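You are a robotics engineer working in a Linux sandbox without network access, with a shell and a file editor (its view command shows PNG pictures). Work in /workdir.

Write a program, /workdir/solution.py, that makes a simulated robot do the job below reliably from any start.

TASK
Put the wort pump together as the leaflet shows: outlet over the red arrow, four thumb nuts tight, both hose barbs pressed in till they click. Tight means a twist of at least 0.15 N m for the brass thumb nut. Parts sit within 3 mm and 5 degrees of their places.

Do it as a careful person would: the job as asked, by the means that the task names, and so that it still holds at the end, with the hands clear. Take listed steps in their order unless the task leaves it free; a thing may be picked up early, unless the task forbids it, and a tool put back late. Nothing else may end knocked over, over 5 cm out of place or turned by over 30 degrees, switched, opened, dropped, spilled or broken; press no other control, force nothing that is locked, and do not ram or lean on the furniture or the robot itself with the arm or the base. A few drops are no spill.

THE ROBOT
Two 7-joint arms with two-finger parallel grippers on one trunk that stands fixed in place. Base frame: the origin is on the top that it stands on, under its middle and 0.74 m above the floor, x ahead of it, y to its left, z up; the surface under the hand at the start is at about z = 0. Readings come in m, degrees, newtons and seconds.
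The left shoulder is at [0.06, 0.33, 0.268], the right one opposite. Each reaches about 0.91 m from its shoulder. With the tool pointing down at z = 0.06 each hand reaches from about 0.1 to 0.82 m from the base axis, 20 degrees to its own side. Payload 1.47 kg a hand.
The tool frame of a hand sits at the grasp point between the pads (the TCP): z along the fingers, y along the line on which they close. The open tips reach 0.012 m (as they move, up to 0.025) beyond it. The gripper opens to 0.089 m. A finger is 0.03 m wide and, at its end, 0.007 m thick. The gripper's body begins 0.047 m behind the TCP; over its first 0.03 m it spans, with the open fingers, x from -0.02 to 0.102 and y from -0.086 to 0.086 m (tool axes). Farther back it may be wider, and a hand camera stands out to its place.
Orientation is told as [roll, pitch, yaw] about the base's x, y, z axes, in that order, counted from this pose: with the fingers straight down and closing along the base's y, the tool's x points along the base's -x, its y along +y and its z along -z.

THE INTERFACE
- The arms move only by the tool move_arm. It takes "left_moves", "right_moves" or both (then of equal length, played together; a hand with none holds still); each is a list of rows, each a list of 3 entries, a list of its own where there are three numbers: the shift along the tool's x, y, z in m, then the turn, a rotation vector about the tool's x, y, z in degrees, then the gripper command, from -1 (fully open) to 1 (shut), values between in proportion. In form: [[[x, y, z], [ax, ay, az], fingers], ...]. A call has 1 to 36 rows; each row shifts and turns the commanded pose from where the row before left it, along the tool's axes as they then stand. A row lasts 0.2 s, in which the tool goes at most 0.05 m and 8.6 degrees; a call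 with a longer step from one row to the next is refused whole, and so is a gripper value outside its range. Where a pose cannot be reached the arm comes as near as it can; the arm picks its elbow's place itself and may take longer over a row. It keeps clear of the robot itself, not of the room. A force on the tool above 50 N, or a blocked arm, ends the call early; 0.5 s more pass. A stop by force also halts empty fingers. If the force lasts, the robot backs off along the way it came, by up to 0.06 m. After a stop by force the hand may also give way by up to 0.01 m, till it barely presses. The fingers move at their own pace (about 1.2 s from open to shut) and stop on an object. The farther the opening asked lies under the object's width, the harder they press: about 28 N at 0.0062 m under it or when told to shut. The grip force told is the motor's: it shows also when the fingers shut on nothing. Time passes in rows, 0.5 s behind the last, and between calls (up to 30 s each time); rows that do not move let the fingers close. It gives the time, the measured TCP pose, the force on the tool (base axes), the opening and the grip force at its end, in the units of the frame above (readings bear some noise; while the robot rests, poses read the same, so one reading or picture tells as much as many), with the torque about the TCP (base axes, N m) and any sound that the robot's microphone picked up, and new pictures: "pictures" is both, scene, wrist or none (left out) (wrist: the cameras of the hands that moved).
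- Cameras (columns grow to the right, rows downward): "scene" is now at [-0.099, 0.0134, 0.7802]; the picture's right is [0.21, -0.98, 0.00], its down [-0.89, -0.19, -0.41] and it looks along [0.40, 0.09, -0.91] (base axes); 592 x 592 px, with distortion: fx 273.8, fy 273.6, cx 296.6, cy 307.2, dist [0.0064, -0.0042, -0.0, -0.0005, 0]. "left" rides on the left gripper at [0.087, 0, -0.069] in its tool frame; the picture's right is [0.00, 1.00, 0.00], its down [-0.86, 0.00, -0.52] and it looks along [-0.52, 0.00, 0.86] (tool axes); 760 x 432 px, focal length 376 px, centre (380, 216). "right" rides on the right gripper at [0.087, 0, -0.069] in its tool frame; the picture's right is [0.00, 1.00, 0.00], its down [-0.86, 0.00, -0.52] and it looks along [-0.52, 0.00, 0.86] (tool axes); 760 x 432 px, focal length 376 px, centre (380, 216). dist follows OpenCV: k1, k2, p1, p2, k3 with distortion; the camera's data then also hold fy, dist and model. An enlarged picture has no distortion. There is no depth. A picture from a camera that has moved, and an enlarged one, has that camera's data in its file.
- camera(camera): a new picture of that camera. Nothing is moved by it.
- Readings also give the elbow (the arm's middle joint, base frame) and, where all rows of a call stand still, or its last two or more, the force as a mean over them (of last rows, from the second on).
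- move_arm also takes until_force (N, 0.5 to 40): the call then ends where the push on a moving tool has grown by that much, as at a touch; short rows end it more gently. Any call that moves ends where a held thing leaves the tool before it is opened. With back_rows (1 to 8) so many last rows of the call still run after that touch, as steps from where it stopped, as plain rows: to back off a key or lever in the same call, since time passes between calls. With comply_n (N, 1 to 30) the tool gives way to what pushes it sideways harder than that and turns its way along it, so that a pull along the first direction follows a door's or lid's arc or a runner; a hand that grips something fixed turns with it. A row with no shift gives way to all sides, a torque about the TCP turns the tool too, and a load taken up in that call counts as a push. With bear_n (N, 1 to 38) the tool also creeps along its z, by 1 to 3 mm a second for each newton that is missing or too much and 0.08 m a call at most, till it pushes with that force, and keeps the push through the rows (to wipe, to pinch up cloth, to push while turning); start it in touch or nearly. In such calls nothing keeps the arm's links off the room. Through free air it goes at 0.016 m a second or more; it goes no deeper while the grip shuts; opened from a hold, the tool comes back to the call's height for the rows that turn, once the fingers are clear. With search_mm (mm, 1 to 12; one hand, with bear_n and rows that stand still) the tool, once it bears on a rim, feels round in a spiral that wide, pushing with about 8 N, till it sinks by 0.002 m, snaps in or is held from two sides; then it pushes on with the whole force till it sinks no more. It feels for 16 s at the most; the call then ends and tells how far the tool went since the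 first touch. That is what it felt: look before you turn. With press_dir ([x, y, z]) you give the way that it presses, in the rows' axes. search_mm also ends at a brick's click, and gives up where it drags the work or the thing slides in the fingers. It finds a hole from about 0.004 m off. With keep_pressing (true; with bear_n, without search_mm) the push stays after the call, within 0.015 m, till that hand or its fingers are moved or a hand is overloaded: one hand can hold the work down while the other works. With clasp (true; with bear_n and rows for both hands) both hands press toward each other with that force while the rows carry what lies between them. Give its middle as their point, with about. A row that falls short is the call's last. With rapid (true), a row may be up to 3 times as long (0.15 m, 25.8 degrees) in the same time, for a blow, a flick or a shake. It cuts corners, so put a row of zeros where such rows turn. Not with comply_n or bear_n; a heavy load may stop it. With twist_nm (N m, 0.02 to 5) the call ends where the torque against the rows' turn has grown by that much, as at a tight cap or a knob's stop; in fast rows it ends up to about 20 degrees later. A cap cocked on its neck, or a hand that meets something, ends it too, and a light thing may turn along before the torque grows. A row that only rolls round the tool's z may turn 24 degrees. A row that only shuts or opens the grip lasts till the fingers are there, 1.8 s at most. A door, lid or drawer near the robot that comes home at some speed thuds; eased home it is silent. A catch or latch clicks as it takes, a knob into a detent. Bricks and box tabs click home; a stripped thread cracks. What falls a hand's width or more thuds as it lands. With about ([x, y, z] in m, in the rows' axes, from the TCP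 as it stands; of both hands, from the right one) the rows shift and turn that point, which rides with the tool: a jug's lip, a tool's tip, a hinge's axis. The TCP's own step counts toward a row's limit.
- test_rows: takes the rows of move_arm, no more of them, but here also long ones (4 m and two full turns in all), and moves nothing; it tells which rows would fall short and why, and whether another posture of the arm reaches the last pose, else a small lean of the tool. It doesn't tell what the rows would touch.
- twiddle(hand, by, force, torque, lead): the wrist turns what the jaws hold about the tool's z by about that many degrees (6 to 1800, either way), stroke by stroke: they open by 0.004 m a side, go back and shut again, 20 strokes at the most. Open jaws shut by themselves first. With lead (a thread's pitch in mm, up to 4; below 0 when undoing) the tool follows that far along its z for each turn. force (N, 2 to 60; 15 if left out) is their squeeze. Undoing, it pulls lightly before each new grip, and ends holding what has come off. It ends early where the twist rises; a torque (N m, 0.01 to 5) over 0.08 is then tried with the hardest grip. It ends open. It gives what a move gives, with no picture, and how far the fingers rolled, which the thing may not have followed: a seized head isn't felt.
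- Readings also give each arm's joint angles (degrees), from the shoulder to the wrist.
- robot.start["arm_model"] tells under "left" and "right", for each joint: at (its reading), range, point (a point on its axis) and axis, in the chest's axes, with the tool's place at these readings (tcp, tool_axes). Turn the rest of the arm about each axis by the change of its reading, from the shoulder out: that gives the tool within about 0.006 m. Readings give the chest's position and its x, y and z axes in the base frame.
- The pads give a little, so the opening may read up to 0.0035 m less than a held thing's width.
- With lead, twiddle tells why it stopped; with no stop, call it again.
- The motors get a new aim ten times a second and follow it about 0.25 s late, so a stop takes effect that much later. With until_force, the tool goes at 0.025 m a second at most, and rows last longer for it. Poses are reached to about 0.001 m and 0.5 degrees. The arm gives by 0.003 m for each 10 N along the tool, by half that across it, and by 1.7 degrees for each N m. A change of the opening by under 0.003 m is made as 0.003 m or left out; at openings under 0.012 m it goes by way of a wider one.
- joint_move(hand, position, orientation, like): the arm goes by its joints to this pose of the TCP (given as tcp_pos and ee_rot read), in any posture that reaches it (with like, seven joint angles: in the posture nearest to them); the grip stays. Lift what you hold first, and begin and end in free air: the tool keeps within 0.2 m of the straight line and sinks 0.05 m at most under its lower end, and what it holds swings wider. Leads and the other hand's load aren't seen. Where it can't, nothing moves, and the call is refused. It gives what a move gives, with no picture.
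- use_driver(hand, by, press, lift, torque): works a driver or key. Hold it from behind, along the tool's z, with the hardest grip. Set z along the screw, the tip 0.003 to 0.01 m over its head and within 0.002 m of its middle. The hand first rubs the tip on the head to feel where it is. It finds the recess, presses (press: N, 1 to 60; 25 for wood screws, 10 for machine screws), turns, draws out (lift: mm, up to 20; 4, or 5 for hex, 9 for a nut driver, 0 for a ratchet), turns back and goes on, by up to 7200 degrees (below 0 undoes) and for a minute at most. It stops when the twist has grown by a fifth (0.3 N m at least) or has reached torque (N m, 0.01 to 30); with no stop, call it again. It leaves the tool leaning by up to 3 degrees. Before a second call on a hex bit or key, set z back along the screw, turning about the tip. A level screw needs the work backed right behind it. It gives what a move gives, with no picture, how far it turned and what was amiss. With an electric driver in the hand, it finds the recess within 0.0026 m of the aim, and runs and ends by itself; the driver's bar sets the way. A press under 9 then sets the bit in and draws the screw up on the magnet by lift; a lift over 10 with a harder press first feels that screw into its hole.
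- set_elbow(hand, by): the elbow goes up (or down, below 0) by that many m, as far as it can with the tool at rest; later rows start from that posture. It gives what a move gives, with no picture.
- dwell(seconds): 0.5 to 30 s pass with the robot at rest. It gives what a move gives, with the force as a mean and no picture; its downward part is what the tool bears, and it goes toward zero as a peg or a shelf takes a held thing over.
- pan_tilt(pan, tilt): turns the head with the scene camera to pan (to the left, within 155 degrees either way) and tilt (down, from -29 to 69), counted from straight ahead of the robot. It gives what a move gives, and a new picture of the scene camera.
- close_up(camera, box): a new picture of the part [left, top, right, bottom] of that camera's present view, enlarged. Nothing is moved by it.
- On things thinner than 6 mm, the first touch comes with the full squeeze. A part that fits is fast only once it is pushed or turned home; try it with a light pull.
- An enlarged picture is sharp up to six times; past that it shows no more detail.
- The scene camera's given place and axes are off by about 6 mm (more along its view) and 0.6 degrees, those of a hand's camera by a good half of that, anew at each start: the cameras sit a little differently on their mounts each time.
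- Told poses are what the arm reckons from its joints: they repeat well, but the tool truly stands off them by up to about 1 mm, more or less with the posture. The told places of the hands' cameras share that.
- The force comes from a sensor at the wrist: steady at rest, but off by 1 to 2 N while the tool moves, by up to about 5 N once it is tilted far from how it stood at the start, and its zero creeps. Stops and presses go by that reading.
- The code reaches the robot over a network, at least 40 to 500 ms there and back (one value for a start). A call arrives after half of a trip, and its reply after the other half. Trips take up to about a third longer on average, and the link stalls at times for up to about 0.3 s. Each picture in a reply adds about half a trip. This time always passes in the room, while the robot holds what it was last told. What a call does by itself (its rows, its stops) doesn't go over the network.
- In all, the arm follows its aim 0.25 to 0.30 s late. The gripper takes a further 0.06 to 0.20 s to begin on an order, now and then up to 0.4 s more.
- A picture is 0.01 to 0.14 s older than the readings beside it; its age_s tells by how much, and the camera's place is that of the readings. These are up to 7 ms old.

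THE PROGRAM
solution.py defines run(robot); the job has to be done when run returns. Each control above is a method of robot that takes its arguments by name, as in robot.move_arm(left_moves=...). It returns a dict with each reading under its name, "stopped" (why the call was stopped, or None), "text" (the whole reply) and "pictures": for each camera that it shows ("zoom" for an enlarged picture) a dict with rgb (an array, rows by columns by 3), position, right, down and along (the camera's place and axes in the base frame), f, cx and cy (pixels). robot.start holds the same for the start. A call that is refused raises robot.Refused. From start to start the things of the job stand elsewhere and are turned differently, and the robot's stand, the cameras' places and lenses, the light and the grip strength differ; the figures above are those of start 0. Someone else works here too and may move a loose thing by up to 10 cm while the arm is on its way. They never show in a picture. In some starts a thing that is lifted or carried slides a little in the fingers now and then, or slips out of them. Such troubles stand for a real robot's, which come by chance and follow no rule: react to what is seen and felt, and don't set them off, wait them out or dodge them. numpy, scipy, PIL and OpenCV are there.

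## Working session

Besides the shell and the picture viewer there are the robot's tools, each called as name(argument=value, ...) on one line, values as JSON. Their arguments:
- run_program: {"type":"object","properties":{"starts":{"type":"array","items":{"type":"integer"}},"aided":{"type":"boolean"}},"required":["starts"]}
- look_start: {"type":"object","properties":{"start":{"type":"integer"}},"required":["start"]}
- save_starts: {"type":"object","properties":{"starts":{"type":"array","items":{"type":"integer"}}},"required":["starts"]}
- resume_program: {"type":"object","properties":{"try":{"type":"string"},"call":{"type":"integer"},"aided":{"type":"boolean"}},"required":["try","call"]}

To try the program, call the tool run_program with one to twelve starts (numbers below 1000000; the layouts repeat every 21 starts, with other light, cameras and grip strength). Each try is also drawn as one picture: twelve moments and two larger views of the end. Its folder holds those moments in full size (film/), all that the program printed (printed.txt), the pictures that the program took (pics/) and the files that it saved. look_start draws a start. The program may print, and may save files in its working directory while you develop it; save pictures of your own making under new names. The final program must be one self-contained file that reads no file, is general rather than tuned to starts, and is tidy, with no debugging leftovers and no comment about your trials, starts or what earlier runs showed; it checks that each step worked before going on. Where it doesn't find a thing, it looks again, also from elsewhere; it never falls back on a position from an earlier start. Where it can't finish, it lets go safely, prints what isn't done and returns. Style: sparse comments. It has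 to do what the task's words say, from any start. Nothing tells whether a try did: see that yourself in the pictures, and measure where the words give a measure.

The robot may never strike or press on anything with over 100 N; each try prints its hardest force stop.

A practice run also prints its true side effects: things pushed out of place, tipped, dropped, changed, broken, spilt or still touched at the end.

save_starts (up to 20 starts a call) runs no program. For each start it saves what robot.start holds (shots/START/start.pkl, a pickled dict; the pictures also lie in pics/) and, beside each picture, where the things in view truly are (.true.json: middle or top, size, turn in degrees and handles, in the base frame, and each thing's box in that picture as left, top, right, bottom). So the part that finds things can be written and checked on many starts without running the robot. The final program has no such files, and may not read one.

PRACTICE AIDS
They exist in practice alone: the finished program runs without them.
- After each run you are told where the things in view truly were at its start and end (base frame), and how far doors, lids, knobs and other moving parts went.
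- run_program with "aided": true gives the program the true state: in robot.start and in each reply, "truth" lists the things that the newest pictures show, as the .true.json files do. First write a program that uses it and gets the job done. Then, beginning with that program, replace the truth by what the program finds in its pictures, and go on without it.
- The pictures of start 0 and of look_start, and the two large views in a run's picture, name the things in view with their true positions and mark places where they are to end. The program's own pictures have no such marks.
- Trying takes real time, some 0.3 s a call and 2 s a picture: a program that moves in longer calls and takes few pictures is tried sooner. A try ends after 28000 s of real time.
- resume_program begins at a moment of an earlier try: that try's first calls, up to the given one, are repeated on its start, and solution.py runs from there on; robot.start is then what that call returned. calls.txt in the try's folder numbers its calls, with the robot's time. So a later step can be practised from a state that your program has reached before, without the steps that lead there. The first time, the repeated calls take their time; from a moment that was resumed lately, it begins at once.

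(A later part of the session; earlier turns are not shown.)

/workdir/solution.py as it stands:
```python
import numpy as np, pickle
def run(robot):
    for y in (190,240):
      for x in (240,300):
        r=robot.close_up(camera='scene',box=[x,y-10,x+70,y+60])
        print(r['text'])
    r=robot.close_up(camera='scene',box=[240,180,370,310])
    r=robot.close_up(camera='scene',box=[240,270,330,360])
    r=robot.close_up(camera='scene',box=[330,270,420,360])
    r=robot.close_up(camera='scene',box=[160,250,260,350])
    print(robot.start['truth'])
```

View /workdir/pics/z0.png

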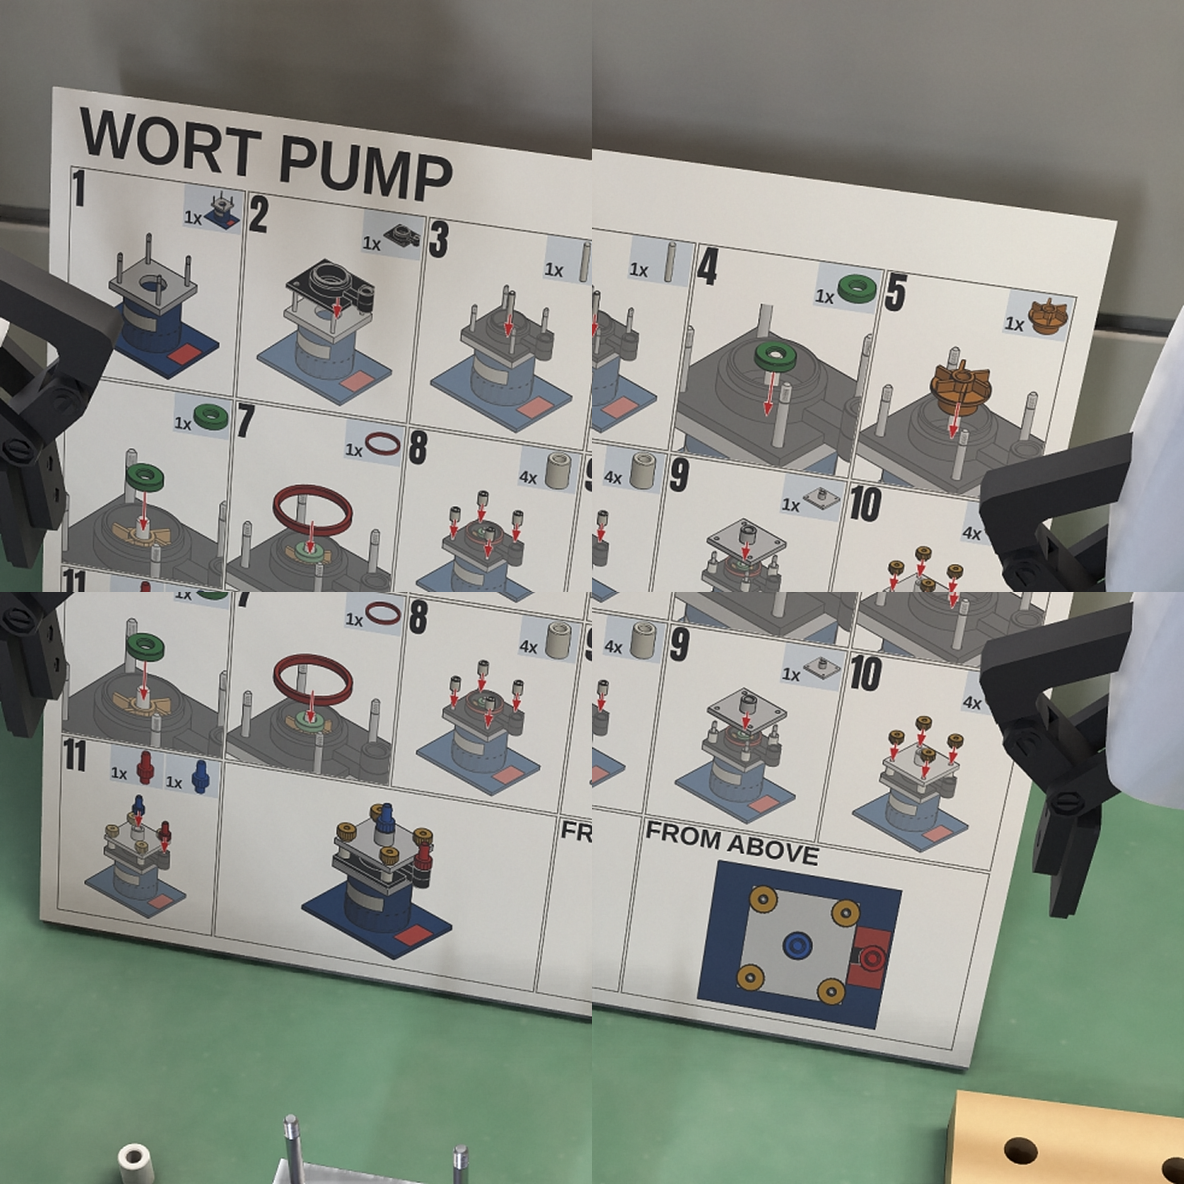

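View /workdir/pics/z1.png

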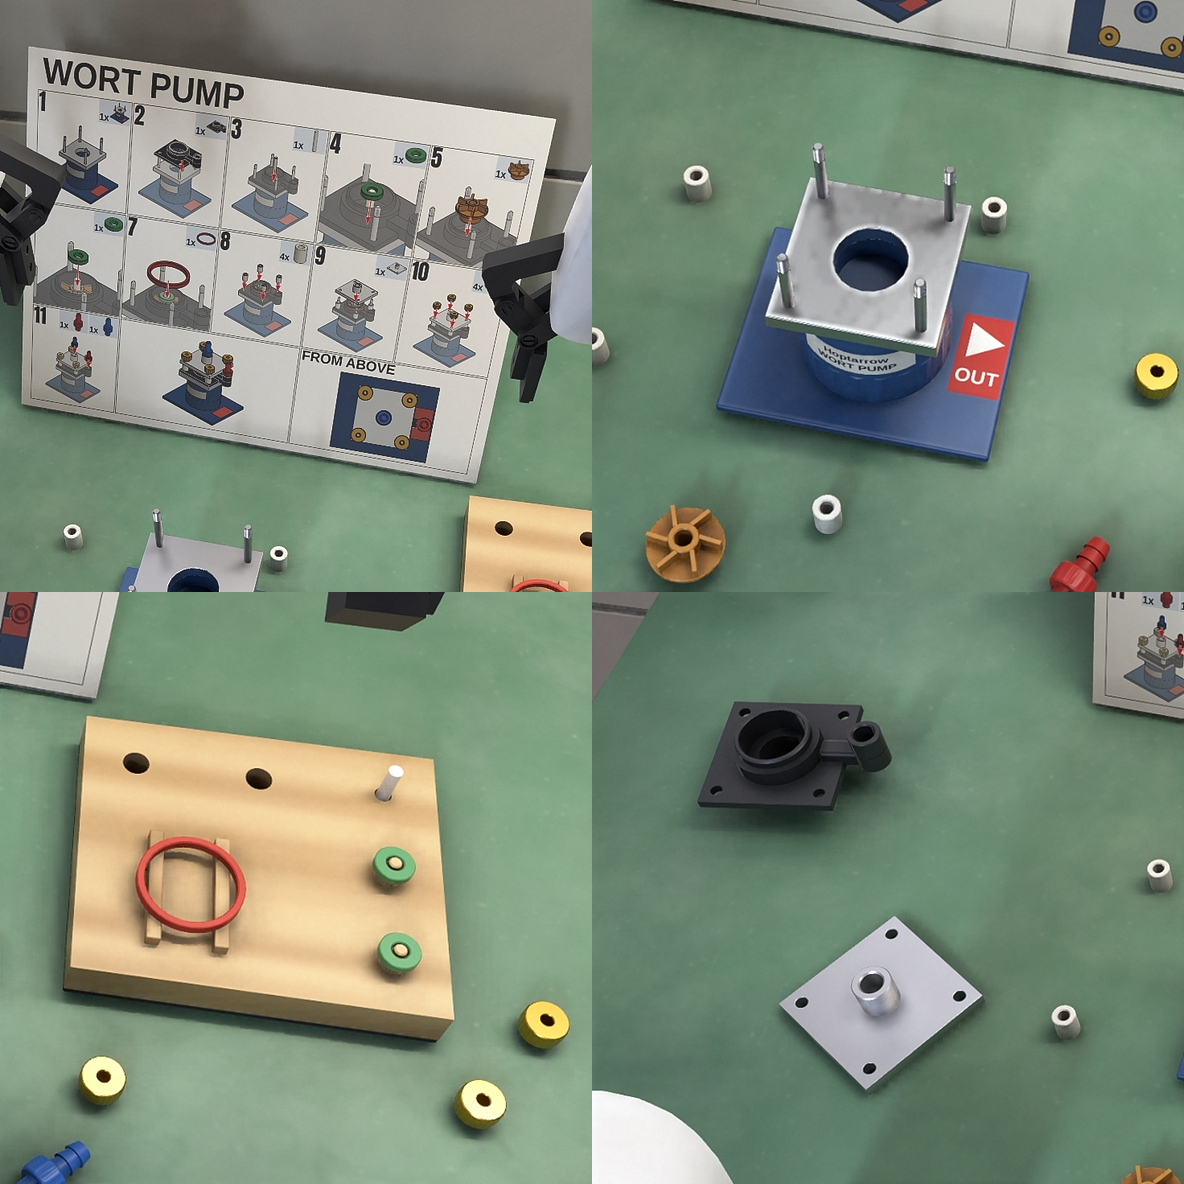

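```bash
mkdir -p /workdir/src /workdir/exp; cd /workdir
cat > exp/base.py <<'E'
import numpy as np, pickle, time
import cv2
from scipy.spatial.transform import Rotation as Rot
R0=np.diag([-1.,1,-1])
def down(yaw,tilt=0,roll=0):
    return Rot.from_euler('z',yaw,degrees=True).as_matrix()@R0@Rot.from_euler('y',tilt,degrees=True).as_matrix()@Rot.from_euler('x',roll,degrees=True).as_matrix()
class B:
    def __init__(s,robot):
        s.r=robot; s.last=robot.start; s.g={'left':-1,'right':-1}; s.log=[]; s.truth={}
        s.note(robot.start)
    def note(s,r):
        if 'left_tcp_pos' in r: s.last=r
        for t in r.get('truth',[]) or []: s.truth.setdefault(t['name'],[]).append(t)
        return r
    def pose(s,h):
        return np.array(s.last[h+'_tcp_pos']),Rot.from_euler('xyz',s.last[h+'_ee_rot'],degrees=True).as_matrix()@R0
    def rows(s,h,p,R=None,g=None,step=0.04,turn=None):
        p0,Ra=s.pose(h); R=Ra if R is None else R
        g=s.g[h] if g is None else g
        rv=Rot.from_matrix(R@Ra.T).as_rotvec() if turn is None else np.array([0,0,np.radians(turn)])
        n=int(max(1,np.ceil(np.linalg.norm(np.array(p)-p0)/step),np.ceil(np.degrees(np.linalg.norm(rv))/8)))
        out=[];Rc=Ra
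        for i in range(n):
            out.append([list(map(float,Rc.T@(np.array(p)-p0)/n)),list(map(float,np.degrees(Rc.T@rv/n))),float(g)])
            Rc=Rot.from_rotvec(rv/n).as_matrix()@Rc
        return out
    def go(s,h,p,R=None,g=None,step=0.04,turn=None,**kw):
        rows=s.rows(h,p,R,g,step,turn)
        if g is not None: s.g[h]=g
        for i in range(0,len(rows),36):
            r=s.note(s.r.move_arm(**{h+'_moves':rows[i:i+36]},**kw))
        s.show(h,'go',np.round(p,4))
        return r
    def show(s,h,*a):
        r=s.last
        print(*a,'| t',r['clock'],r[h+'_tcp_pos'],r[h+'_ee_rot'],'F',r[h+'_wrist_force'],'w',r[h+'_width'],r[h+'_finger_force'],'q',r[h+'_joint angles'],r['stopped'] or '')
    def grip(s,h,g):
        s.g[h]=g
        r=s.note(s.r.move_arm(**{h+'_moves':[[[0,0,0],[0,0,0],float(g)]]})); s.show(h,'grip',g); return r
    def pic(s,h,box=None,tag=''):
        r=s.r.camera(camera=h) if box is None else s.r.close_up(camera=h,box=[int(b) for b in box])
        s.note(r)
        p=list(r['pictures'].values())[0]
        s.log.append(dict(tag=tag,hand=h,box=box,pic=p,state={k:v for k,v in s.last.items() if k not in('pictures','text')},truth=r.get('truth')))
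        return p
    def save(s):
        pickle.dump(s.log,open('log.pkl','wb'))
def proj(p,X):
    d=np.asarray(X)-p['position']; z=d@p['along']
    return np.stack([p['cx']+p['f']*(d@p['right'])/z,p['cy']+p['f']*(d@p['down'])/z],-1)
def box_at(p,X,zoom):
    u,v=proj(p,X); w,h=380/zoom,216/zoom
    u=np.clip(u,w,760-w); v=np.clip(v,h,432-h)
    return [u-w,v-h,u+w,v+h]
E
cat > exp/e1.py <<'E'
def run(robot):
    b=B(robot); t0=time.time()
    print(robot.test_rows(right_moves=b.rows('right',[0.15,-0.0,0.03],down(90),step=1)[:36]))
    print(robot.test_rows(right_moves=[[[0.35,0.128,0.25],[0,0,0],-1]]))
    print(robot.test_rows(right_moves=[[[0,0,0],[0,0,100],-1],[[0,0,0],[0,0,100],-1]]))
    print(robot.test_rows(right_moves=[[[0,0,0],[0,0,-100],-1],[[0,0,0],[0,0,-100],-1]]))
    h='right'
    b.go(h,[0.25,-0.21,0.2],down(-60)) if False else None
    b.go(h,[0.24,-0.19,0.2],down(0))
    b.go(h,[0.24,-0.19,0.05],down(0))
    for g in (-1,-0.5,0,0.5,0.8,1):
        b.grip(h,g)
        b.pic(h,tag='fing')
        r=b.go(h,[0.24,-0.19,0.0],down(0),step=0.002,until_force=3)
        print(r['text'][-300:])
        b.go(h,[0.24,-0.19,0.04],down(0))
    print(time.time()-t0)
    b.grip(h,0.5)
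    b.go(h,[0.24,-0.19,0.25],down(0))
    b.go('left',[0.3,0.2,0.3],down(0))
    b.pic('scene'); b.pic('scene',[300,250,420,370])
    b.go(h,[0.24,-0.19,0.25],down(90))
    b.pic('scene',[300,250,420,370])
    b.pic('scene',[230,350,380,500])
    print(time.time()-t0)
    b.save()
E
cat exp/base.py exp/e1.py > solution.py
```

```text
(no output)
```

run_program(starts=[14], aided=true)

```text
start 14: the program ran to its end; ended at 50 s after 38 calls; force stops 0; side effects: none; picture: runs/004_start14/film.png
truly, at the start (base frame, m): pump motor middle [0.35, 0.116, 0.065], turned -93.0 degrees; pump housing middle [0.481, 0.495, 0.025], turned -83.0 degrees; ceramic shaft middle [0.49, -0.257, 0.028], turned -90.0 degrees; thrust washer middle [0.435, -0.258, 0.039], turned -90.0 degrees; impeller middle [0.212, 0.188, 0.012], turned -38.0 degrees; thrust washer middle [0.38, -0.258, 0.039], turned -90.0 degrees; housing seal middle [0.404, -0.148, 0.039], turned -90.0 degrees; pump cover middle [0.316, 0.386, 0.014], turned -33.0 degrees; stud sleeve middle [0.434, 0.239, 0.009], turned -59.0 degrees; stud sleeve middle [0.318, 0.268, 0.009], turned 154.0 degrees; stud sleeve middle [0.44, 0.064, 0.009], turned 100.0 degrees; brass thumb nut middle [0.365, -0.342, 0.008], turned 75.0 degrees; brass thumb nut middle [0.294, -0.111, 0.008], turned -36.0 degrees; brass thumb nut middle [0.349, -0.038, 0.008], turned -120.0 degrees; brass thumb nut middle [0.312, -0.305, 0.008], turned 87.0 degrees; blue hose barb middle [0.238, -0.088, 0.011], turned -44.0 degrees
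truly, at the end (base frame, m): pump motor middle [0.35, 0.116, 0.065], turned -93.0 degrees; pump housing middle [0.481, 0.495, 0.025], turned -83.0 degrees; ceramic shaft middle [0.49, -0.257, 0.028], turned -90.0 degrees; thrust washer middle [0.435, -0.258, 0.039], turned -90.0 degrees; impeller middle [0.212, 0.188, 0.012], turned -38.0 degrees; thrust washer middle [0.38, -0.258, 0.039], turned -90.0 degrees; housing seal middle [0.404, -0.148, 0.039], turned -90.0 degrees; pump cover middle [0.316, 0.386, 0.014], turned -33.0 degrees; stud sleeve middle [0.434, 0.239, 0.009], turned -59.0 degrees; stud sleeve middle [0.318, 0.268, 0.009], turned 154.0 degrees; stud sleeve middle [0.242, 0.121, 0.009], turned -158.0 degrees; stud sleeve middle [0.44, 0.064, 0.009], turned 100.0 degrees; brass thumb nut middle [0.294, -0.111, 0.008], turned -36.0 degrees; brass thumb nut middle [0.349, -0.038, 0.008], turned -120.0 degrees; brass thumb nut middle [0.312, -0.305, 0.008], turned 87.0 degrees; blue hose barb middle [0.238, -0.088, 0.011], turned -44.0 degrees
.9] 
grip 0.8 | t 30.8 [0.2404, -0.1901, 0.04] [-0.1, 0.1, 0.4] F [-0.1, -0.3, 0.1] w 0.0079 0.0 q [54.4, -25.4, -24.1, 176.5, -21.4, 28.7, -128.9] 
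go [ 0.24 -0.19  0.  ] | t 34.0 [0.2403, -0.1902, 0.0253] [-0.1, 0.1, 0.1] F [-0.1, -0.2, 0.7] w 0.0079 0.0 q [55.0, -19.8, -24.8, 176.7, -21.4, 23.0, -128.7] stopped in row 10 (right hand): the force on the tool changed by as much as was asked; the commanded pose now lies on the row's line, as far along as the tool got
0]
chest position: [-0.0001, -0.0001, 0.2681]
chest axes: [[1.0, 0.0, 0.0], [0.0, 1.0, 0.0], [0.0, 0.0, 1.0]]
head pan, tilt: [9.1, 56.6]
stopped in row 10 (right hand): the force on the tool changed by as much as was asked; the commanded pose now lies on the row's line, as far along as the tool got
go [ 0.24 -0.19  0.04] | t 35.0 [0.2401, -0.19, 0.0401] [0.0, 0.0, 0.1] F [0.1, -0.2, 0.2] w 0.0079 0.0 q [54.3, -25.5, -23.9, 176.6, -21.4, 28.7, -128.6] 
grip 1 | t 36.4 [0.2401, -0.1899, 0.0399] [-0.1, 0.1, 0.1] F [0.1, -0.2, 0.1] w 0.0 22.7 q [54.4, -25.4, -24.0, 176.5, -21.3, 28.7, -128.7] 
go [ 0.24 -0.19  0.  ] | t 39.4 [0.2399, -0.1901, 0.0247] [-0.1, 0.1, 0.1] F [-0.2, 0.2, -0.2] w 0.0 22.8 q [55.0, -19.6, -24.7, 176.8, -21.4, 22.8, -128.7] stopped in row 9 (right hand): the force on the tool changed by as much as was asked; the commanded pose now lies on the row's line, as far along as the tool got
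.0]
chest position: [-0.0001, -0.0001, 0.2681]
chest axes: [[1.0, 0.0, 0.0], [0.0, 1.0, 0.0], [0.0, 0.0, 1.0]]
head pan, tilt: [9.1, 56.6]
stopped in row 9 (right hand): the force on the tool changed by as much as was asked; the commanded pose now lies on the row's line, as far along as the tool got
go [ 0.24 -0.19  0.04] | t 40.3 [0.2398, -0.1898, 0.0396] [0.5, -0.4, -0.4] F [0.4, -0.1, -0.1] w 0.0 22.7 q [53.9, -25.7, -23.9, 177.2, -21.7, 27.7, -128.2] 
59.26126194000244
grip 0.5 | t 41.9 [0.2397, -0.1898, 0.0394] [0.5, -0.3, -0.3] F [0.1, -0.1, 0.0] w 0.022 0.2 q [53.9, -25.6, -23.9, 177.1, -21.7, 27.7, -128.2] 
go [ 0.24 -0.19  0.25] | t 43.9 [0.2411, -0.1898, 0.2505] [0.1, 0.1, -0.1] F [0.0, 0.0, -0.1] w 0.022 0.0 q [57.2, -53.8, -14.3, 153.2, -11.5, 79.9, -129.2] 
go [0.3 0.2 0.3] | t 45.3 [0.2993, 0.2002, 0.3002] [0.1, -0.2, 0.0] F [-0.1, 0.1, 0.1] w 0.0889 0.1 q [62.3, -46.2, -23.1, 139.5, -16.7, 84.4, -132.5] 
go [ 0.24 -0.19  0.25] | t 49.5 [0.2395, -0.1895, 0.2503] [0.1, 0.2, 90.0] F [-0.1, -0.1, 0.2] w 0.022 0.1 q [116.2, -85.0, -40.9, 148.0, -43.5, 109.1, -175.2] 
76.20822286605835
```

```bash
cd /workdir; ls runs/; cat runs/004*/printed.txt | cut -c1-700
```

```text
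002_start0
003_start14
004_start14
{'stopped': None, 'text': 'every row is in reach', 'every row is in reach': '', 'truth': [{'name': 'pump motor', 'centre': [0.35, 0.116, 0.065], 'size': [0.15, 0.12, 0.13], 'yaw': -93.0, 'tilt': 0, 'foot_top_z': [0.0, 0.13]}, {'name': 'pump housing', 'centre': [0.481, 0.495, 0.025], 'size': [0.117, 0.088, 0.05], 'yaw': -83.0, 'tilt': 0, 'foot_top_z': [0.0, 0.05]}, {'name': 'ceramic shaft', 'centre': [0.49, -0.257, 0.028], 'size': [0.008, 0.008, 0.048], 'yaw': -90.0, 'tilt': 0, 'foot_top_z': [0.004, 0.052]}, {'name': 'thrust washer', 'centre': [0.435, -0.258, 0.039], 'size': [0.022, 0.022, 0.005], 'yaw': -90.0, 'tilt': 0, 'foot_top_z': [0.036, 0.041]}, {'name': 'impeller', 'centre': [0.212, 0
{'stopped': None, 'text': "right hand would fall short: row 1 (row 1: the arm would meet the robot's body; short by 0.092 m and 0.0 degrees; no clear posture reaches the last pose from here)", 'right hand would fall short': "row 1 (row 1: the arm would meet the robot's body; short by 0.092 m and 0.0 degrees; no clear posture reaches the last pose from here)", 'truth': [{'name': 'pump motor', 'centre': [0.35, 0.116, 0.065], 'size': [0.15, 0.12, 0.13], 'yaw': -93.0, 'tilt': 0, 'foot_top_z': [0.0, 0.13]}, {'name': 'pump housing', 'centre': [0.481, 0.495, 0.025], 'size': [0.117, 0.088, 0.05], 'yaw': -83.0, 'tilt': 0, 'foot_top_z': [0.0, 0.05]}, {'name': 'ceramic shaft', 'centre': [0.49, -0.257, 
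{'stopped': None, 'text': 'every row is in reach', 'every row is in reach': '', 'truth': [{'name': 'pump motor', 'centre': [0.35, 0.116, 0.065], 'size': [0.15, 0.12, 0.13], 'yaw': -93.0, 'tilt': 0, 'foot_top_z': [0.0, 0.13]}, {'name': 'pump housing', 'centre': [0.481, 0.495, 0.025], 'size': [0.117, 0.088, 0.05], 'yaw': -83.0, 'tilt': 0, 'foot_top_z': [0.0, 0.05]}, {'name': 'ceramic shaft', 'centre': [0.49, -0.257, 0.028], 'size': [0.008, 0.008, 0.048], 'yaw': -90.0, 'tilt': 0, 'foot_top_z': [0.004, 0.052]}, {'name': 'thrust washer', 'centre': [0.435, -0.258, 0.039], 'size': [0.022, 0.022, 0.005], 'yaw': -90.0, 'tilt': 0, 'foot_top_z': [0.036, 0.041]}, {'name': 'impeller', 'centre': [0.212, 0
{'stopped': None, 'text': "right hand would fall short: row 2 (row 2: the arm would meet the robot's body; short by 0.0 m and 98.0 degrees; another posture of the arm reaches the last pose)", 'right hand would fall short': "row 2 (row 2: the arm would meet the robot's body; short by 0.0 m and 98.0 degrees; another posture of the arm reaches the last pose)", 'truth': [{'name': 'pump motor', 'centre': [0.35, 0.116, 0.065], 'size': [0.15, 0.12, 0.13], 'yaw': -93.0, 'tilt': 0, 'foot_top_z': [0.0, 0.13]}, {'name': 'pump housing', 'centre': [0.481, 0.495, 0.025], 'size': [0.117, 0.088, 0.05], 'yaw': -83.0, 'tilt': 0, 'foot_top_z': [0.0, 0.05]}, {'name': 'ceramic shaft', 'centre': [0.49, -0.257, 0.
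go [ 0.24 -0.19  0.2 ] | t 2.9 [0.2401, -0.1896, 0.1997] [0.1, -0.2, -0.1] F [0.3, 0.1, 0.5] w 0.0889 0.0 q [56.1, -53.4, -15.7, 161.3, -13.3, 71.4, -129.0] 
go [ 0.24 -0.19  0.05] | t 4.5 [0.2393, -0.1906, 0.0503] [-0.1, 0.2, -0.1] F [0.1, 0.0, 0.3] w 0.0889 0.1 q [54.1, -29.1, -23.4, 176.3, -20.9, 32.8, -128.5] 
grip -1 | t 5.5 [0.2393, -0.1905, 0.0504] [0.0, 0.0, -0.1] F [0.1, 0.0, 0.2] w 0.0889 0.0 q [54.0, -29.4, -23.3, 176.5, -21.1, 32.6, -128.4] 
go [ 0.24 -0.19  0.  ] | t 11.0 [0.2388, -0.1899, 0.0123] [0.0, 0.0, -0.1] F [0.4, 0.1, 0.2] w 0.0889 0.0 q [55.5, -15.0, -25.1, 177.0, -21.2, 17.7, -128.4] stopped in row 22 (right hand): the force on the tool changed by as much as was asked; the commanded pose now lies on the row's line, as far along as the tool got
0]
chest position: [-0.0001, -0.0001, 0.2681]
chest axes: [[1.0, 0.0, 0.0], [0.0, 1.0, 0.0], [0.0, 0.0, 1.0]]
head pan, tilt: [9.1, 56.6]
stopped in row 22 (right hand): the force on the tool changed by as much as was asked; the commanded pose now lies on the row's line, as far along as the tool got
go [ 0.24 -0.19  0.04] | t 12.1 [0.24, -0.1908, 0.0398] [0.0, -0.1, -0.1] F [0.1, -0.1, 0.1] w 0.0889 0.0 q [54.1, -25.5, -24.0, 176.8, -21.6, 28.4, -128.5] 
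grip -0.5 | t 13.7 [0.2401, -0.1909, 0.0405] [0.0, -0.1, 0.4] F [0.2, 0.2, 0.1] w 0.067 0.0 q [54.1, -25.8, -24.0, 176.8, -21.6, 28.7, -128.9] 
go [ 0.24 -0.19  0.  ] | t 17.4 [0.2406, -0.19, 0.0197] [0.0, 0.0, -0.2] F [-0.1, -0.2, 0.5] w 0.067 0.3 q [55.1, -17.6, -25.0, 176.8, -21.3, 20.6, -128.6] stopped in row 13 (right hand): the force on the tool changed by as much as was asked; the commanded pose now lies on the row's line, as far along as the tool got
0]
chest position: [-0.0001, -0.0001, 0.2681]
chest axes: [[1.0, 0.0, 0.0], [0.0, 1.0, 0.0], [0.0, 0.0, 1.0]]
head pan, tilt: [9.1, 56.6]
stopped in row 13 (right hand): the force on the tool changed by as much as was asked; the commanded pose now lies on the row's line, as far along as the tool got
go [ 0.24 -0.19  0.04] | t 18.4 [0.2402, -0.1907, 0.0403] [0.1, -0.1, -0.1] F [0.4, 0.3, 0.1] w 0.067 0.0 q [54.1, -25.6, -23.9, 176.8, -21.6, 28.5, -128.5] 
grip 0 | t 19.8 [0.2401, -0.1909, 0.04] [0.0, 0.0, 0.4] F [0.2, -0.2, 0.0] w 0.0446 0.1 q [54.2, -25.5, -24.1, 176.7, -21.6, 28.5, -128.9] 
go [ 0.24 -0.19  0.  ] | t 23.0 [0.24, -0.1901, 0.0237] [0.0, 0.0, -0.2] F [0.0, -0.5, 1.0] w 0.0446 0.1 q [54.9, -19.4, -24.7, 176.8, -21.4, 22.3, -128.4] stopped in row 10 (right hand): the force on the tool changed by as much as was asked; the commanded pose now lies on the row's line, as far along as the tool got
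0]
chest position: [-0.0001, -0.0001, 0.2681]
chest axes: [[1.0, 0.0, 0.0], [0.0, 1.0, 0.0], [0.0, 0.0, 1.0]]
head pan, tilt: [9.1, 56.6]
stopped in row 10 (right hand): the force on the tool changed by as much as was asked; the commanded pose now lies on the row's line, as far along as the tool got
go [ 0.24 -0.19  0.04] | t 24.0 [0.2393, -0.1903, 0.0399] [0.0, 0.0, -0.1] F [-0.2, 0.1, 0.1] w 0.0446 0.0 q [54.2, -25.7, -23.8, 176.8, -21.4, 28.6, -128.3] 
grip 0.5 | t 25.4 [0.2394, -0.1902, 0.0398] [0.0, 0.0, 0.4] F [-0.1, -0.1, 0.3] w 0.022 0.1 q [54.4, -25.6, -24.0, 176.7, -21.5, 28.6, -128.8] 
go [ 0.24 -0.19  0.  ] | t 28.4 [0.2396, -0.19, 0.0252] [-0.1, 0.1, -0.2] F [0.1, 0.0, 0.0] w 0.022 0.0 q [54.8, -20.1, -24.6, 176.8, -21.4, 23.0, -128.4] stopped in row 9 (right hand): the force on the tool changed by as much as was asked; the commanded pose now lies on the row's line, as far along as the tool got
.0]
chest position: [-0.0001, -0.0001, 0.2681]
chest axes: [[1.0, 0.0, 0.0], [0.0, 1.0, 0.0], [0.0, 0.0, 1.0]]
head pan, tilt: [9.1, 56.6]
stopped in row 9 (right hand): the force on the tool changed by as much as was asked; the commanded pose now lies on the row's line, as far along as the tool got
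go [ 0.24 -0.19  0.04] | t 29.4 [0.2404, -0.1901, 0.0402] [0.0, 0.0, 0.4] F [-0.1, -0.2, 0.1] w 0.022 0.1 q [54.4, -25.5, -24.0, 176.6, -21.4, 28.7, -128.9] 
grip 0.8 | t 30.8 [0.2404, -0.1901, 0.04] [-0.1, 0.1, 0.4] F [-0.1, -0.3, 0.1] w 0.0079 0.0 q [54.4, -25.4, -24.1, 176.5, -21.4, 28.7, -128.9] 
go [ 0.24 -0.19  0.  ] | t 34.0 [0.2403, -0.1902, 0.0253] [-0.1, 0.1, 0.1] F [-0.1, -0.2, 0.7] w 0.0079 0.0 q [55.0, -19.8, -24.8, 176.7, -21.4, 23.0, -128.7] stopped in row 10 (right hand): the force on the tool changed by as much as was asked; the commanded pose now lies on the row's line, as far along as the tool got
0]
chest position: [-0.0001, -0.0001, 0.2681]
chest axes: [[1.0, 0.0, 0.0], [0.0, 1.0, 0.0], [0.0, 0.0, 1.0]]
head pan, tilt: [9.1, 56.6]
stopped in row 10 (right hand): the force on the tool changed by as much as was asked; the commanded pose now lies on the row's line, as far along as the tool got
go [ 0.24 -0.19  0.04] | t 35.0 [0.2401, -0.19, 0.0401] [0.0, 0.0, 0.1] F [0.1, -0.2, 0.2] w 0.0079 0.0 q [54.3, -25.5, -23.9, 176.6, -21.4, 28.7, -128.6] 
grip 1 | t 36.4 [0.2401, -0.1899, 0.0399] [-0.1, 0.1, 0.1] F [0.1, -0.2, 0.1] w 0.0 22.7 q [54.4, -25.4, -24.0, 176.5, -21.3, 28.7, -128.7] 
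go [ 0.24 -0.19  0.  ] | t 39.4 [0.2399, -0.1901, 0.0247] [-0.1, 0.1, 0.1] F [-0.2, 0.2, -0.2] w 0.0 22.8 q [55.0, -19.6, -24.7, 176.8, -21.4, 22.8, -128.7] stopped in row 9 (right hand): the force on the tool changed by as much as was asked; the commanded pose now lies on the row's line, as far along as the tool got
.0]
chest position: [-0.0001, -0.0001, 0.2681]
chest axes: [[1.0, 0.0, 0.0], [0.0, 1.0, 0.0], [0.0, 0.0, 1.0]]
head pan, tilt: [9.1, 56.6]
stopped in row 9 (right hand): the force on the tool changed by as much as was asked; the commanded pose now lies on the row's line, as far along as the tool got
go [ 0.24 -0.19  0.04] | t 40.3 [0.2398, -0.1898, 0.0396] [0.5, -0.4, -0.4] F [0.4, -0.1, -0.1] w 0.0 22.7 q [53.9, -25.7, -23.9, 177.2, -21.7, 27.7, -128.2] 
59.26126194000244
grip 0.5 | t 41.9 [0.2397, -0.1898, 0.0394] [0.5, -0.3, -0.3] F [0.1, -0.1, 0.0] w 0.022 0.2 q [53.9, -25.6, -23.9, 177.1, -21.7, 27.7, -128.2] 
go [ 0.24 -0.19  0.25] | t 43.9 [0.2411, -0.1898, 0.2505] [0.1, 0.1, -0.1] F [0.0, 0.0, -0.1] w 0.022 0.0 q [57.2, -53.8, -14.3, 153.2, -11.5, 79.9, -129.2] 
go [0.3 0.2 0.3] | t 45.3 [0.2993, 0.2002, 0.3002] [0.1, -0.2, 0.0] F [-0.1, 0.1, 0.1] w 0.0889 0.1 q [62.3, -46.2, -23.1, 139.5, -16.7, 84.4, -132.5] 
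go [ 0.24 -0.19  0.25] | t 49.5 [0.2395, -0.1895, 0.2503] [0.1, 0.2, 90.0] F [-0.1, -0.1, 0.2] w 0.022 0.1 q [116.2, -85.0, -40.9, 148.0, -43.5, 109.1, -175.2] 
76.20822286605835
```

```bash
cd /workdir
cat > mont.py <<'E'
import sys
from PIL import Image
def mont(files,out,cols=2,scale=1):
    ims=[Image.open(f) if isinstance(f,str) else Image.fromarray(f) for f in files]
    ims=[i.resize((int(i.width*scale),int(i.height*scale)),Image.LANCZOS) if scale!=1 else i for i in ims]
    w=max(i.width for i in ims);h=max(i.height for i in ims)
    W=Image.new('RGB',(w*cols,h*((len(ims)+cols-1)//cols)))
    for k,i in enumerate(ims): W.paste(i,(w*(k%cols),h*(k//cols)))
    W.save(out)
if __name__=='__main__': mont(sys.argv[4:],sys.argv[1],int(sys.argv[2]),float(sys.argv[3]))
E
ls runs/004_start14/ runs/004_start14/pics | tr '\n' ' '; python3 - <<'E'
import pickle
from mont import mont
L=pickle.load(open('runs/004_start14/log.pkl','rb'))
mont([L[i]['pic']['rgb'] for i in (0,2,3,5)],'pics/a.png',2,0.8)
mont([L[i]['pic']['rgb'] for i in (7,8,9)],'pics/b.png',3,0.8)
E
```

```text
runs/004_start14/: calls.txt film film.png log.pkl pics printed.txt solution.py  runs/004_start14/pics: 000_left.json 000_left.png 000_right.json 000_right.png 000_scene.json 000_scene.png 009_right.json 009_right.png 014_right.json 014_right.png 019_right.json 019_right.png 024_right.json 024_right.png 029_right.json 029_right.png 034_right.json 034_right.png 042_scene.json 042_scene.png 043_zoom.json 043_zoom.png 045_zoom.json 045_zoom.png 046_zoom.json 046_zoom.png 
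```

View /workdir/pics/a.png

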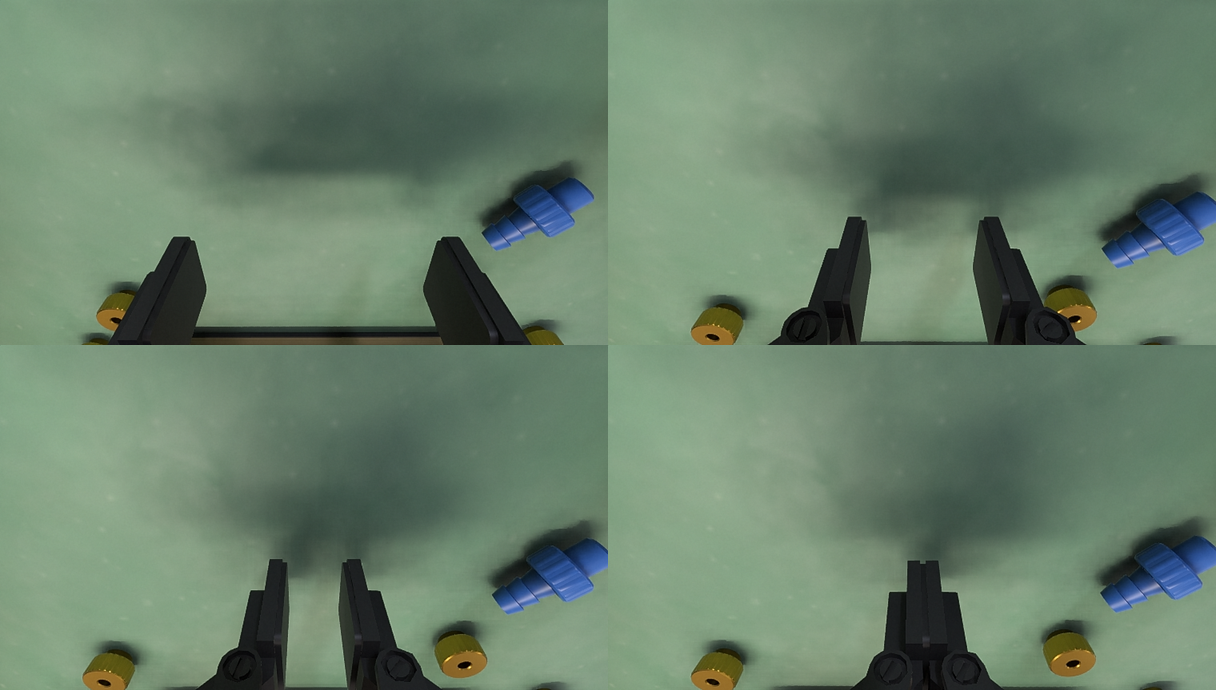

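View /workdir/pics/b.png

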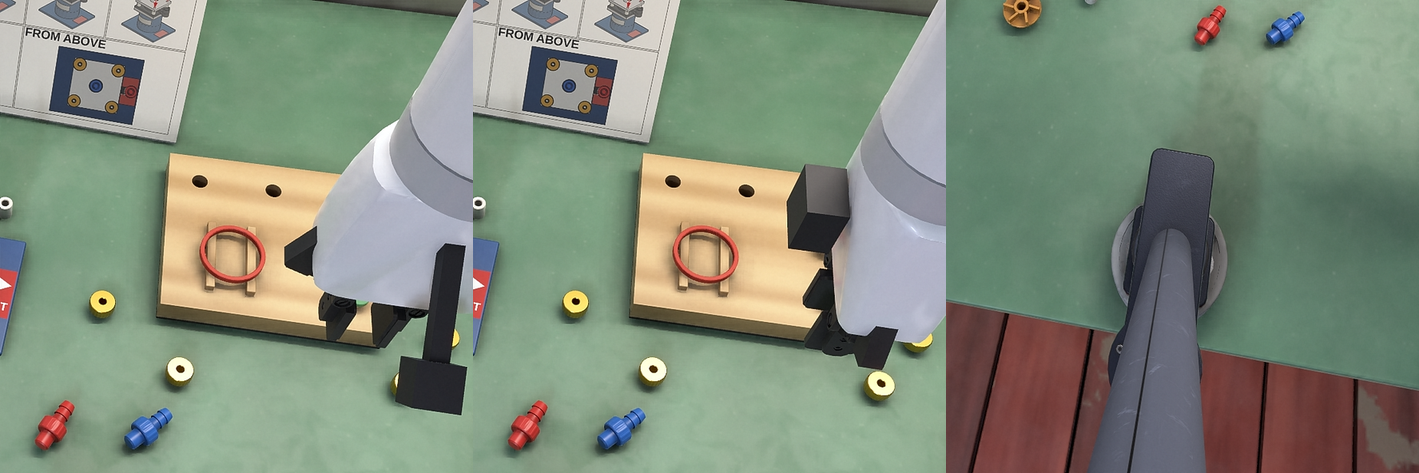

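```bash
cd /workdir; python3 - <<'E'
s=open('exp/base.py').read()
s=s.replace("s.note(robot.start)","s.note(robot.start); s.cmd={h:s.pose(h) for h in s.g}; s.out=open('out.txt','w')")
s=s.replace("p0,Ra=s.pose(h); R=Ra if R is None else R","p0,Ra=s.cmd[h]; R=Ra if R is None else R")
s=s.replace("        s.show(h,'go',np.round(p,4))","        s.cmd[h]=s.pose(h) if r['stopped'] else (np.array(p,float),s.cmd[h][1] if R is None else R)\n        s.show(h,'go',np.round(p,4))")
s=s.replace("r['stopped'] or '')","(r['stopped'] or '')[:150],'T',r[h+'_wrist_torque'],[l for l in r['text'].split('\\n') if 'sound' in l or 'hear' in l],file=s.out,flush=True)")
s+='''
CAM=np.array([0.087,0,-0.069]); AL=np.array([-0.5183,0,0.8552])
def view(X,yaw,tilt,d):
    R=down(yaw,tilt)
    return np.array(X)-R@(CAM+d*AL),R
'''
open('exp/base.py','w').write(s)
E
cat > exp/e2.py <<'E'
def run(robot):
    b=B(robot)
    def shots(h,tag,X,views,d,zoom):
        for yaw,tilt in views:
            p,R=view(X,yaw,tilt,d)
            b.go(h,p,R)
            b.pic(h,box_at(dict(position=p+R@CAM,along=R@AL,right=R[:,1],down=np.cross(R@AL,R[:,1]),f=376,cx=380,cy=216),X,zoom),tag)
    b.go('right',[0.3,-0.3,0.3],down(-10))
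    h='left'
    b.go(h,[0.38,0.2,0.3],down(0))
    shots(h,'motor',[0.35,0.116,0.1],[(0,0),(20,25),(60,0),(120,0),(175,0)],0.27,1.6)
    b.go(h,[0.38,0.2,0.3],down(120))
    b.go(h,[0.38,0.4,0.25],down(60))
    shots(h,'housing',[0.481,0.495,0.03],[(60,0),(60,30),(120,0),(175,0),(175,-25)],0.22,1.8)
    b.go(h,[0.38,0.4,0.25],down(175))
    shots(h,'cover',[0.316,0.386,0.014],[(175,0),(175,-25),(120,0),(60,0)],0.2,1.7)
    b.go(h,[0.35,0.3,0.25],down(60))
    shots(h,'sleeve',[0.434,0.239,0.009],[(60,0),(175,0)],0.19,6)
    b.go(h,[0.35,0.3,0.3],down(120))
    shots(h,'impeller',[0.212,0.188,0.012],[(120,0),(60,0),(30,20)],0.27,5)
    b.go(h,[0.35,0.35,0.3],down(60))
    h='right'
    shots(h,'seal',[0.404,-0.148,0.039],[(-10,0),(-10,-25),(-10,30),(-90,0)],0.2,2.5)
    shots(h,'washer',[0.38,-0.258,0.039],[(-90,0),(-90,-25),(-150,0)],0.2,5)
    shots(h,'shaft',[0.49,-0.257,0.04],[(-150,0),(-90,0),(-90,-25)],0.2,5)
    shots(h,'board',[0.44,-0.2,0.03],[(-90,0),(-160,0)],0.3,1.3)
    shots(h,'nut',[0.349,-0.038,0.008],[(-160,0),(-90,0),(-90,-20)],0.2,6)
    shots(h,'barb',[0.238,-0.088,0.011],[(-134,0),(-134,30),(-44,0)],0.2,4)
    b.go(h,[0.3,-0.2,0.3],down(-44))
    b.save()
E
cat exp/base.py exp/e2.py > solution.py
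```

```text
(no output)
```

run_program(starts=[14])

```text
start 14: the program ran to its end; ended at 113 s after 83 calls; force stops 0; side effects: none; picture: runs/005_start14/film.png
truly, at the start (base frame, m): pump motor middle [0.35, 0.116, 0.065], turned -93.0 degrees; pump housing middle [0.481, 0.495, 0.025], turned -83.0 degrees; ceramic shaft middle [0.49, -0.257, 0.028], turned -90.0 degrees; thrust washer middle [0.435, -0.258, 0.039], turned -90.0 degrees; impeller middle [0.212, 0.188, 0.012], turned -38.0 degrees; thrust washer middle [0.38, -0.258, 0.039], turned -90.0 degrees; housing seal middle [0.404, -0.148, 0.039], turned -90.0 degrees; pump cover middle [0.316, 0.386, 0.014], turned -33.0 degrees; stud sleeve middle [0.434, 0.239, 0.009], turned -59.0 degrees; stud sleeve middle [0.318, 0.268, 0.009], turned 154.0 degrees; stud sleeve middle [0.44, 0.064, 0.009], turned 100.0 degrees; brass thumb nut middle [0.365, -0.342, 0.008], turned 75.0 degrees; brass thumb nut middle [0.294, -0.111, 0.008], turned -36.0 degrees; brass thumb nut middle [0.349, -0.038, 0.008], turned -120.0 degrees; brass thumb nut middle [0.312, -0.305, 0.008], turned 87.0 degrees; blue hose barb middle [0.238, -0.088, 0.011], turned -44.0 degrees
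truly, at the end (base frame, m): pump motor middle [0.35, 0.116, 0.065], turned -93.0 degrees; pump housing middle [0.481, 0.495, 0.025], turned -83.0 degrees; ceramic shaft middle [0.49, -0.257, 0.028], turned -90.0 degrees; thrust washer middle [0.435, -0.258, 0.039], turned -90.0 degrees; impeller middle [0.212, 0.188, 0.012], turned -38.0 degrees; thrust washer middle [0.38, -0.258, 0.039], turned -90.0 degrees; housing seal middle [0.404, -0.148, 0.039], turned -90.0 degrees; pump cover middle [0.316, 0.386, 0.014], turned -33.0 degrees; stud sleeve middle [0.434, 0.239, 0.009], turned -59.0 degrees; stud sleeve middle [0.318, 0.268, 0.009], turned 154.0 degrees; stud sleeve middle [0.44, 0.064, 0.009], turned 100.0 degrees; brass thumb nut middle [0.365, -0.342, 0.008], turned 75.0 degrees; brass thumb nut middle [0.294, -0.111, 0.008], turned -36.0 degrees; brass thumb nut middle [0.349, -0.038, 0.008], turned -120.0 degrees; brass thumb nut middle [0.312, -0.305, 0.008], turned 87.0 degrees; blue hose barb middle [0.238, -0.088, 0.011], turned -44.0 degrees
```

```bash
cd /workdir; grep -c . runs/005*/out.txt; grep -E "stopped|short" runs/005*/out.txt | cut -c1-300; python3 - <<'E'
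import pickle
from mont import mont
L=pickle.load(open('runs/005_start14/log.pkl','rb'))
print([(i,l['tag']) for i,l in enumerate(L)])
mont([L[i]['pic']['rgb'] for i in (0,1,5,6,9,11)],'pics/a.png',2,1)
mont([L[i]['pic']['rgb'] for i in (14,17,20,24,31,33,34,35)],'pics/b.png',2,0.8)
E
```

```text
46
[(0, 'motor'), (1, 'motor'), (2, 'motor'), (3, 'motor'), (4, 'motor'), (5, 'housing'), (6, 'housing'), (7, 'housing'), (8, 'housing'), (9, 'housing'), (10, 'cover'), (11, 'cover'), (12, 'cover'), (13, 'cover'), (14, 'sleeve'), (15, 'sleeve'), (16, 'impeller'), (17, 'impeller'), (18, 'impeller'), (19, 'seal'), (20, 'seal'), (21, 'seal'), (22, 'seal'), (23, 'washer'), (24, 'washer'), (25, 'washer'), (26, 'shaft'), (27, 'shaft'), (28, 'shaft'), (29, 'board'), (30, 'board'), (31, 'nut'), (32, 'nut'), (33, 'nut'), (34, 'barb'), (35, 'barb'), (36, 'barb')]
```

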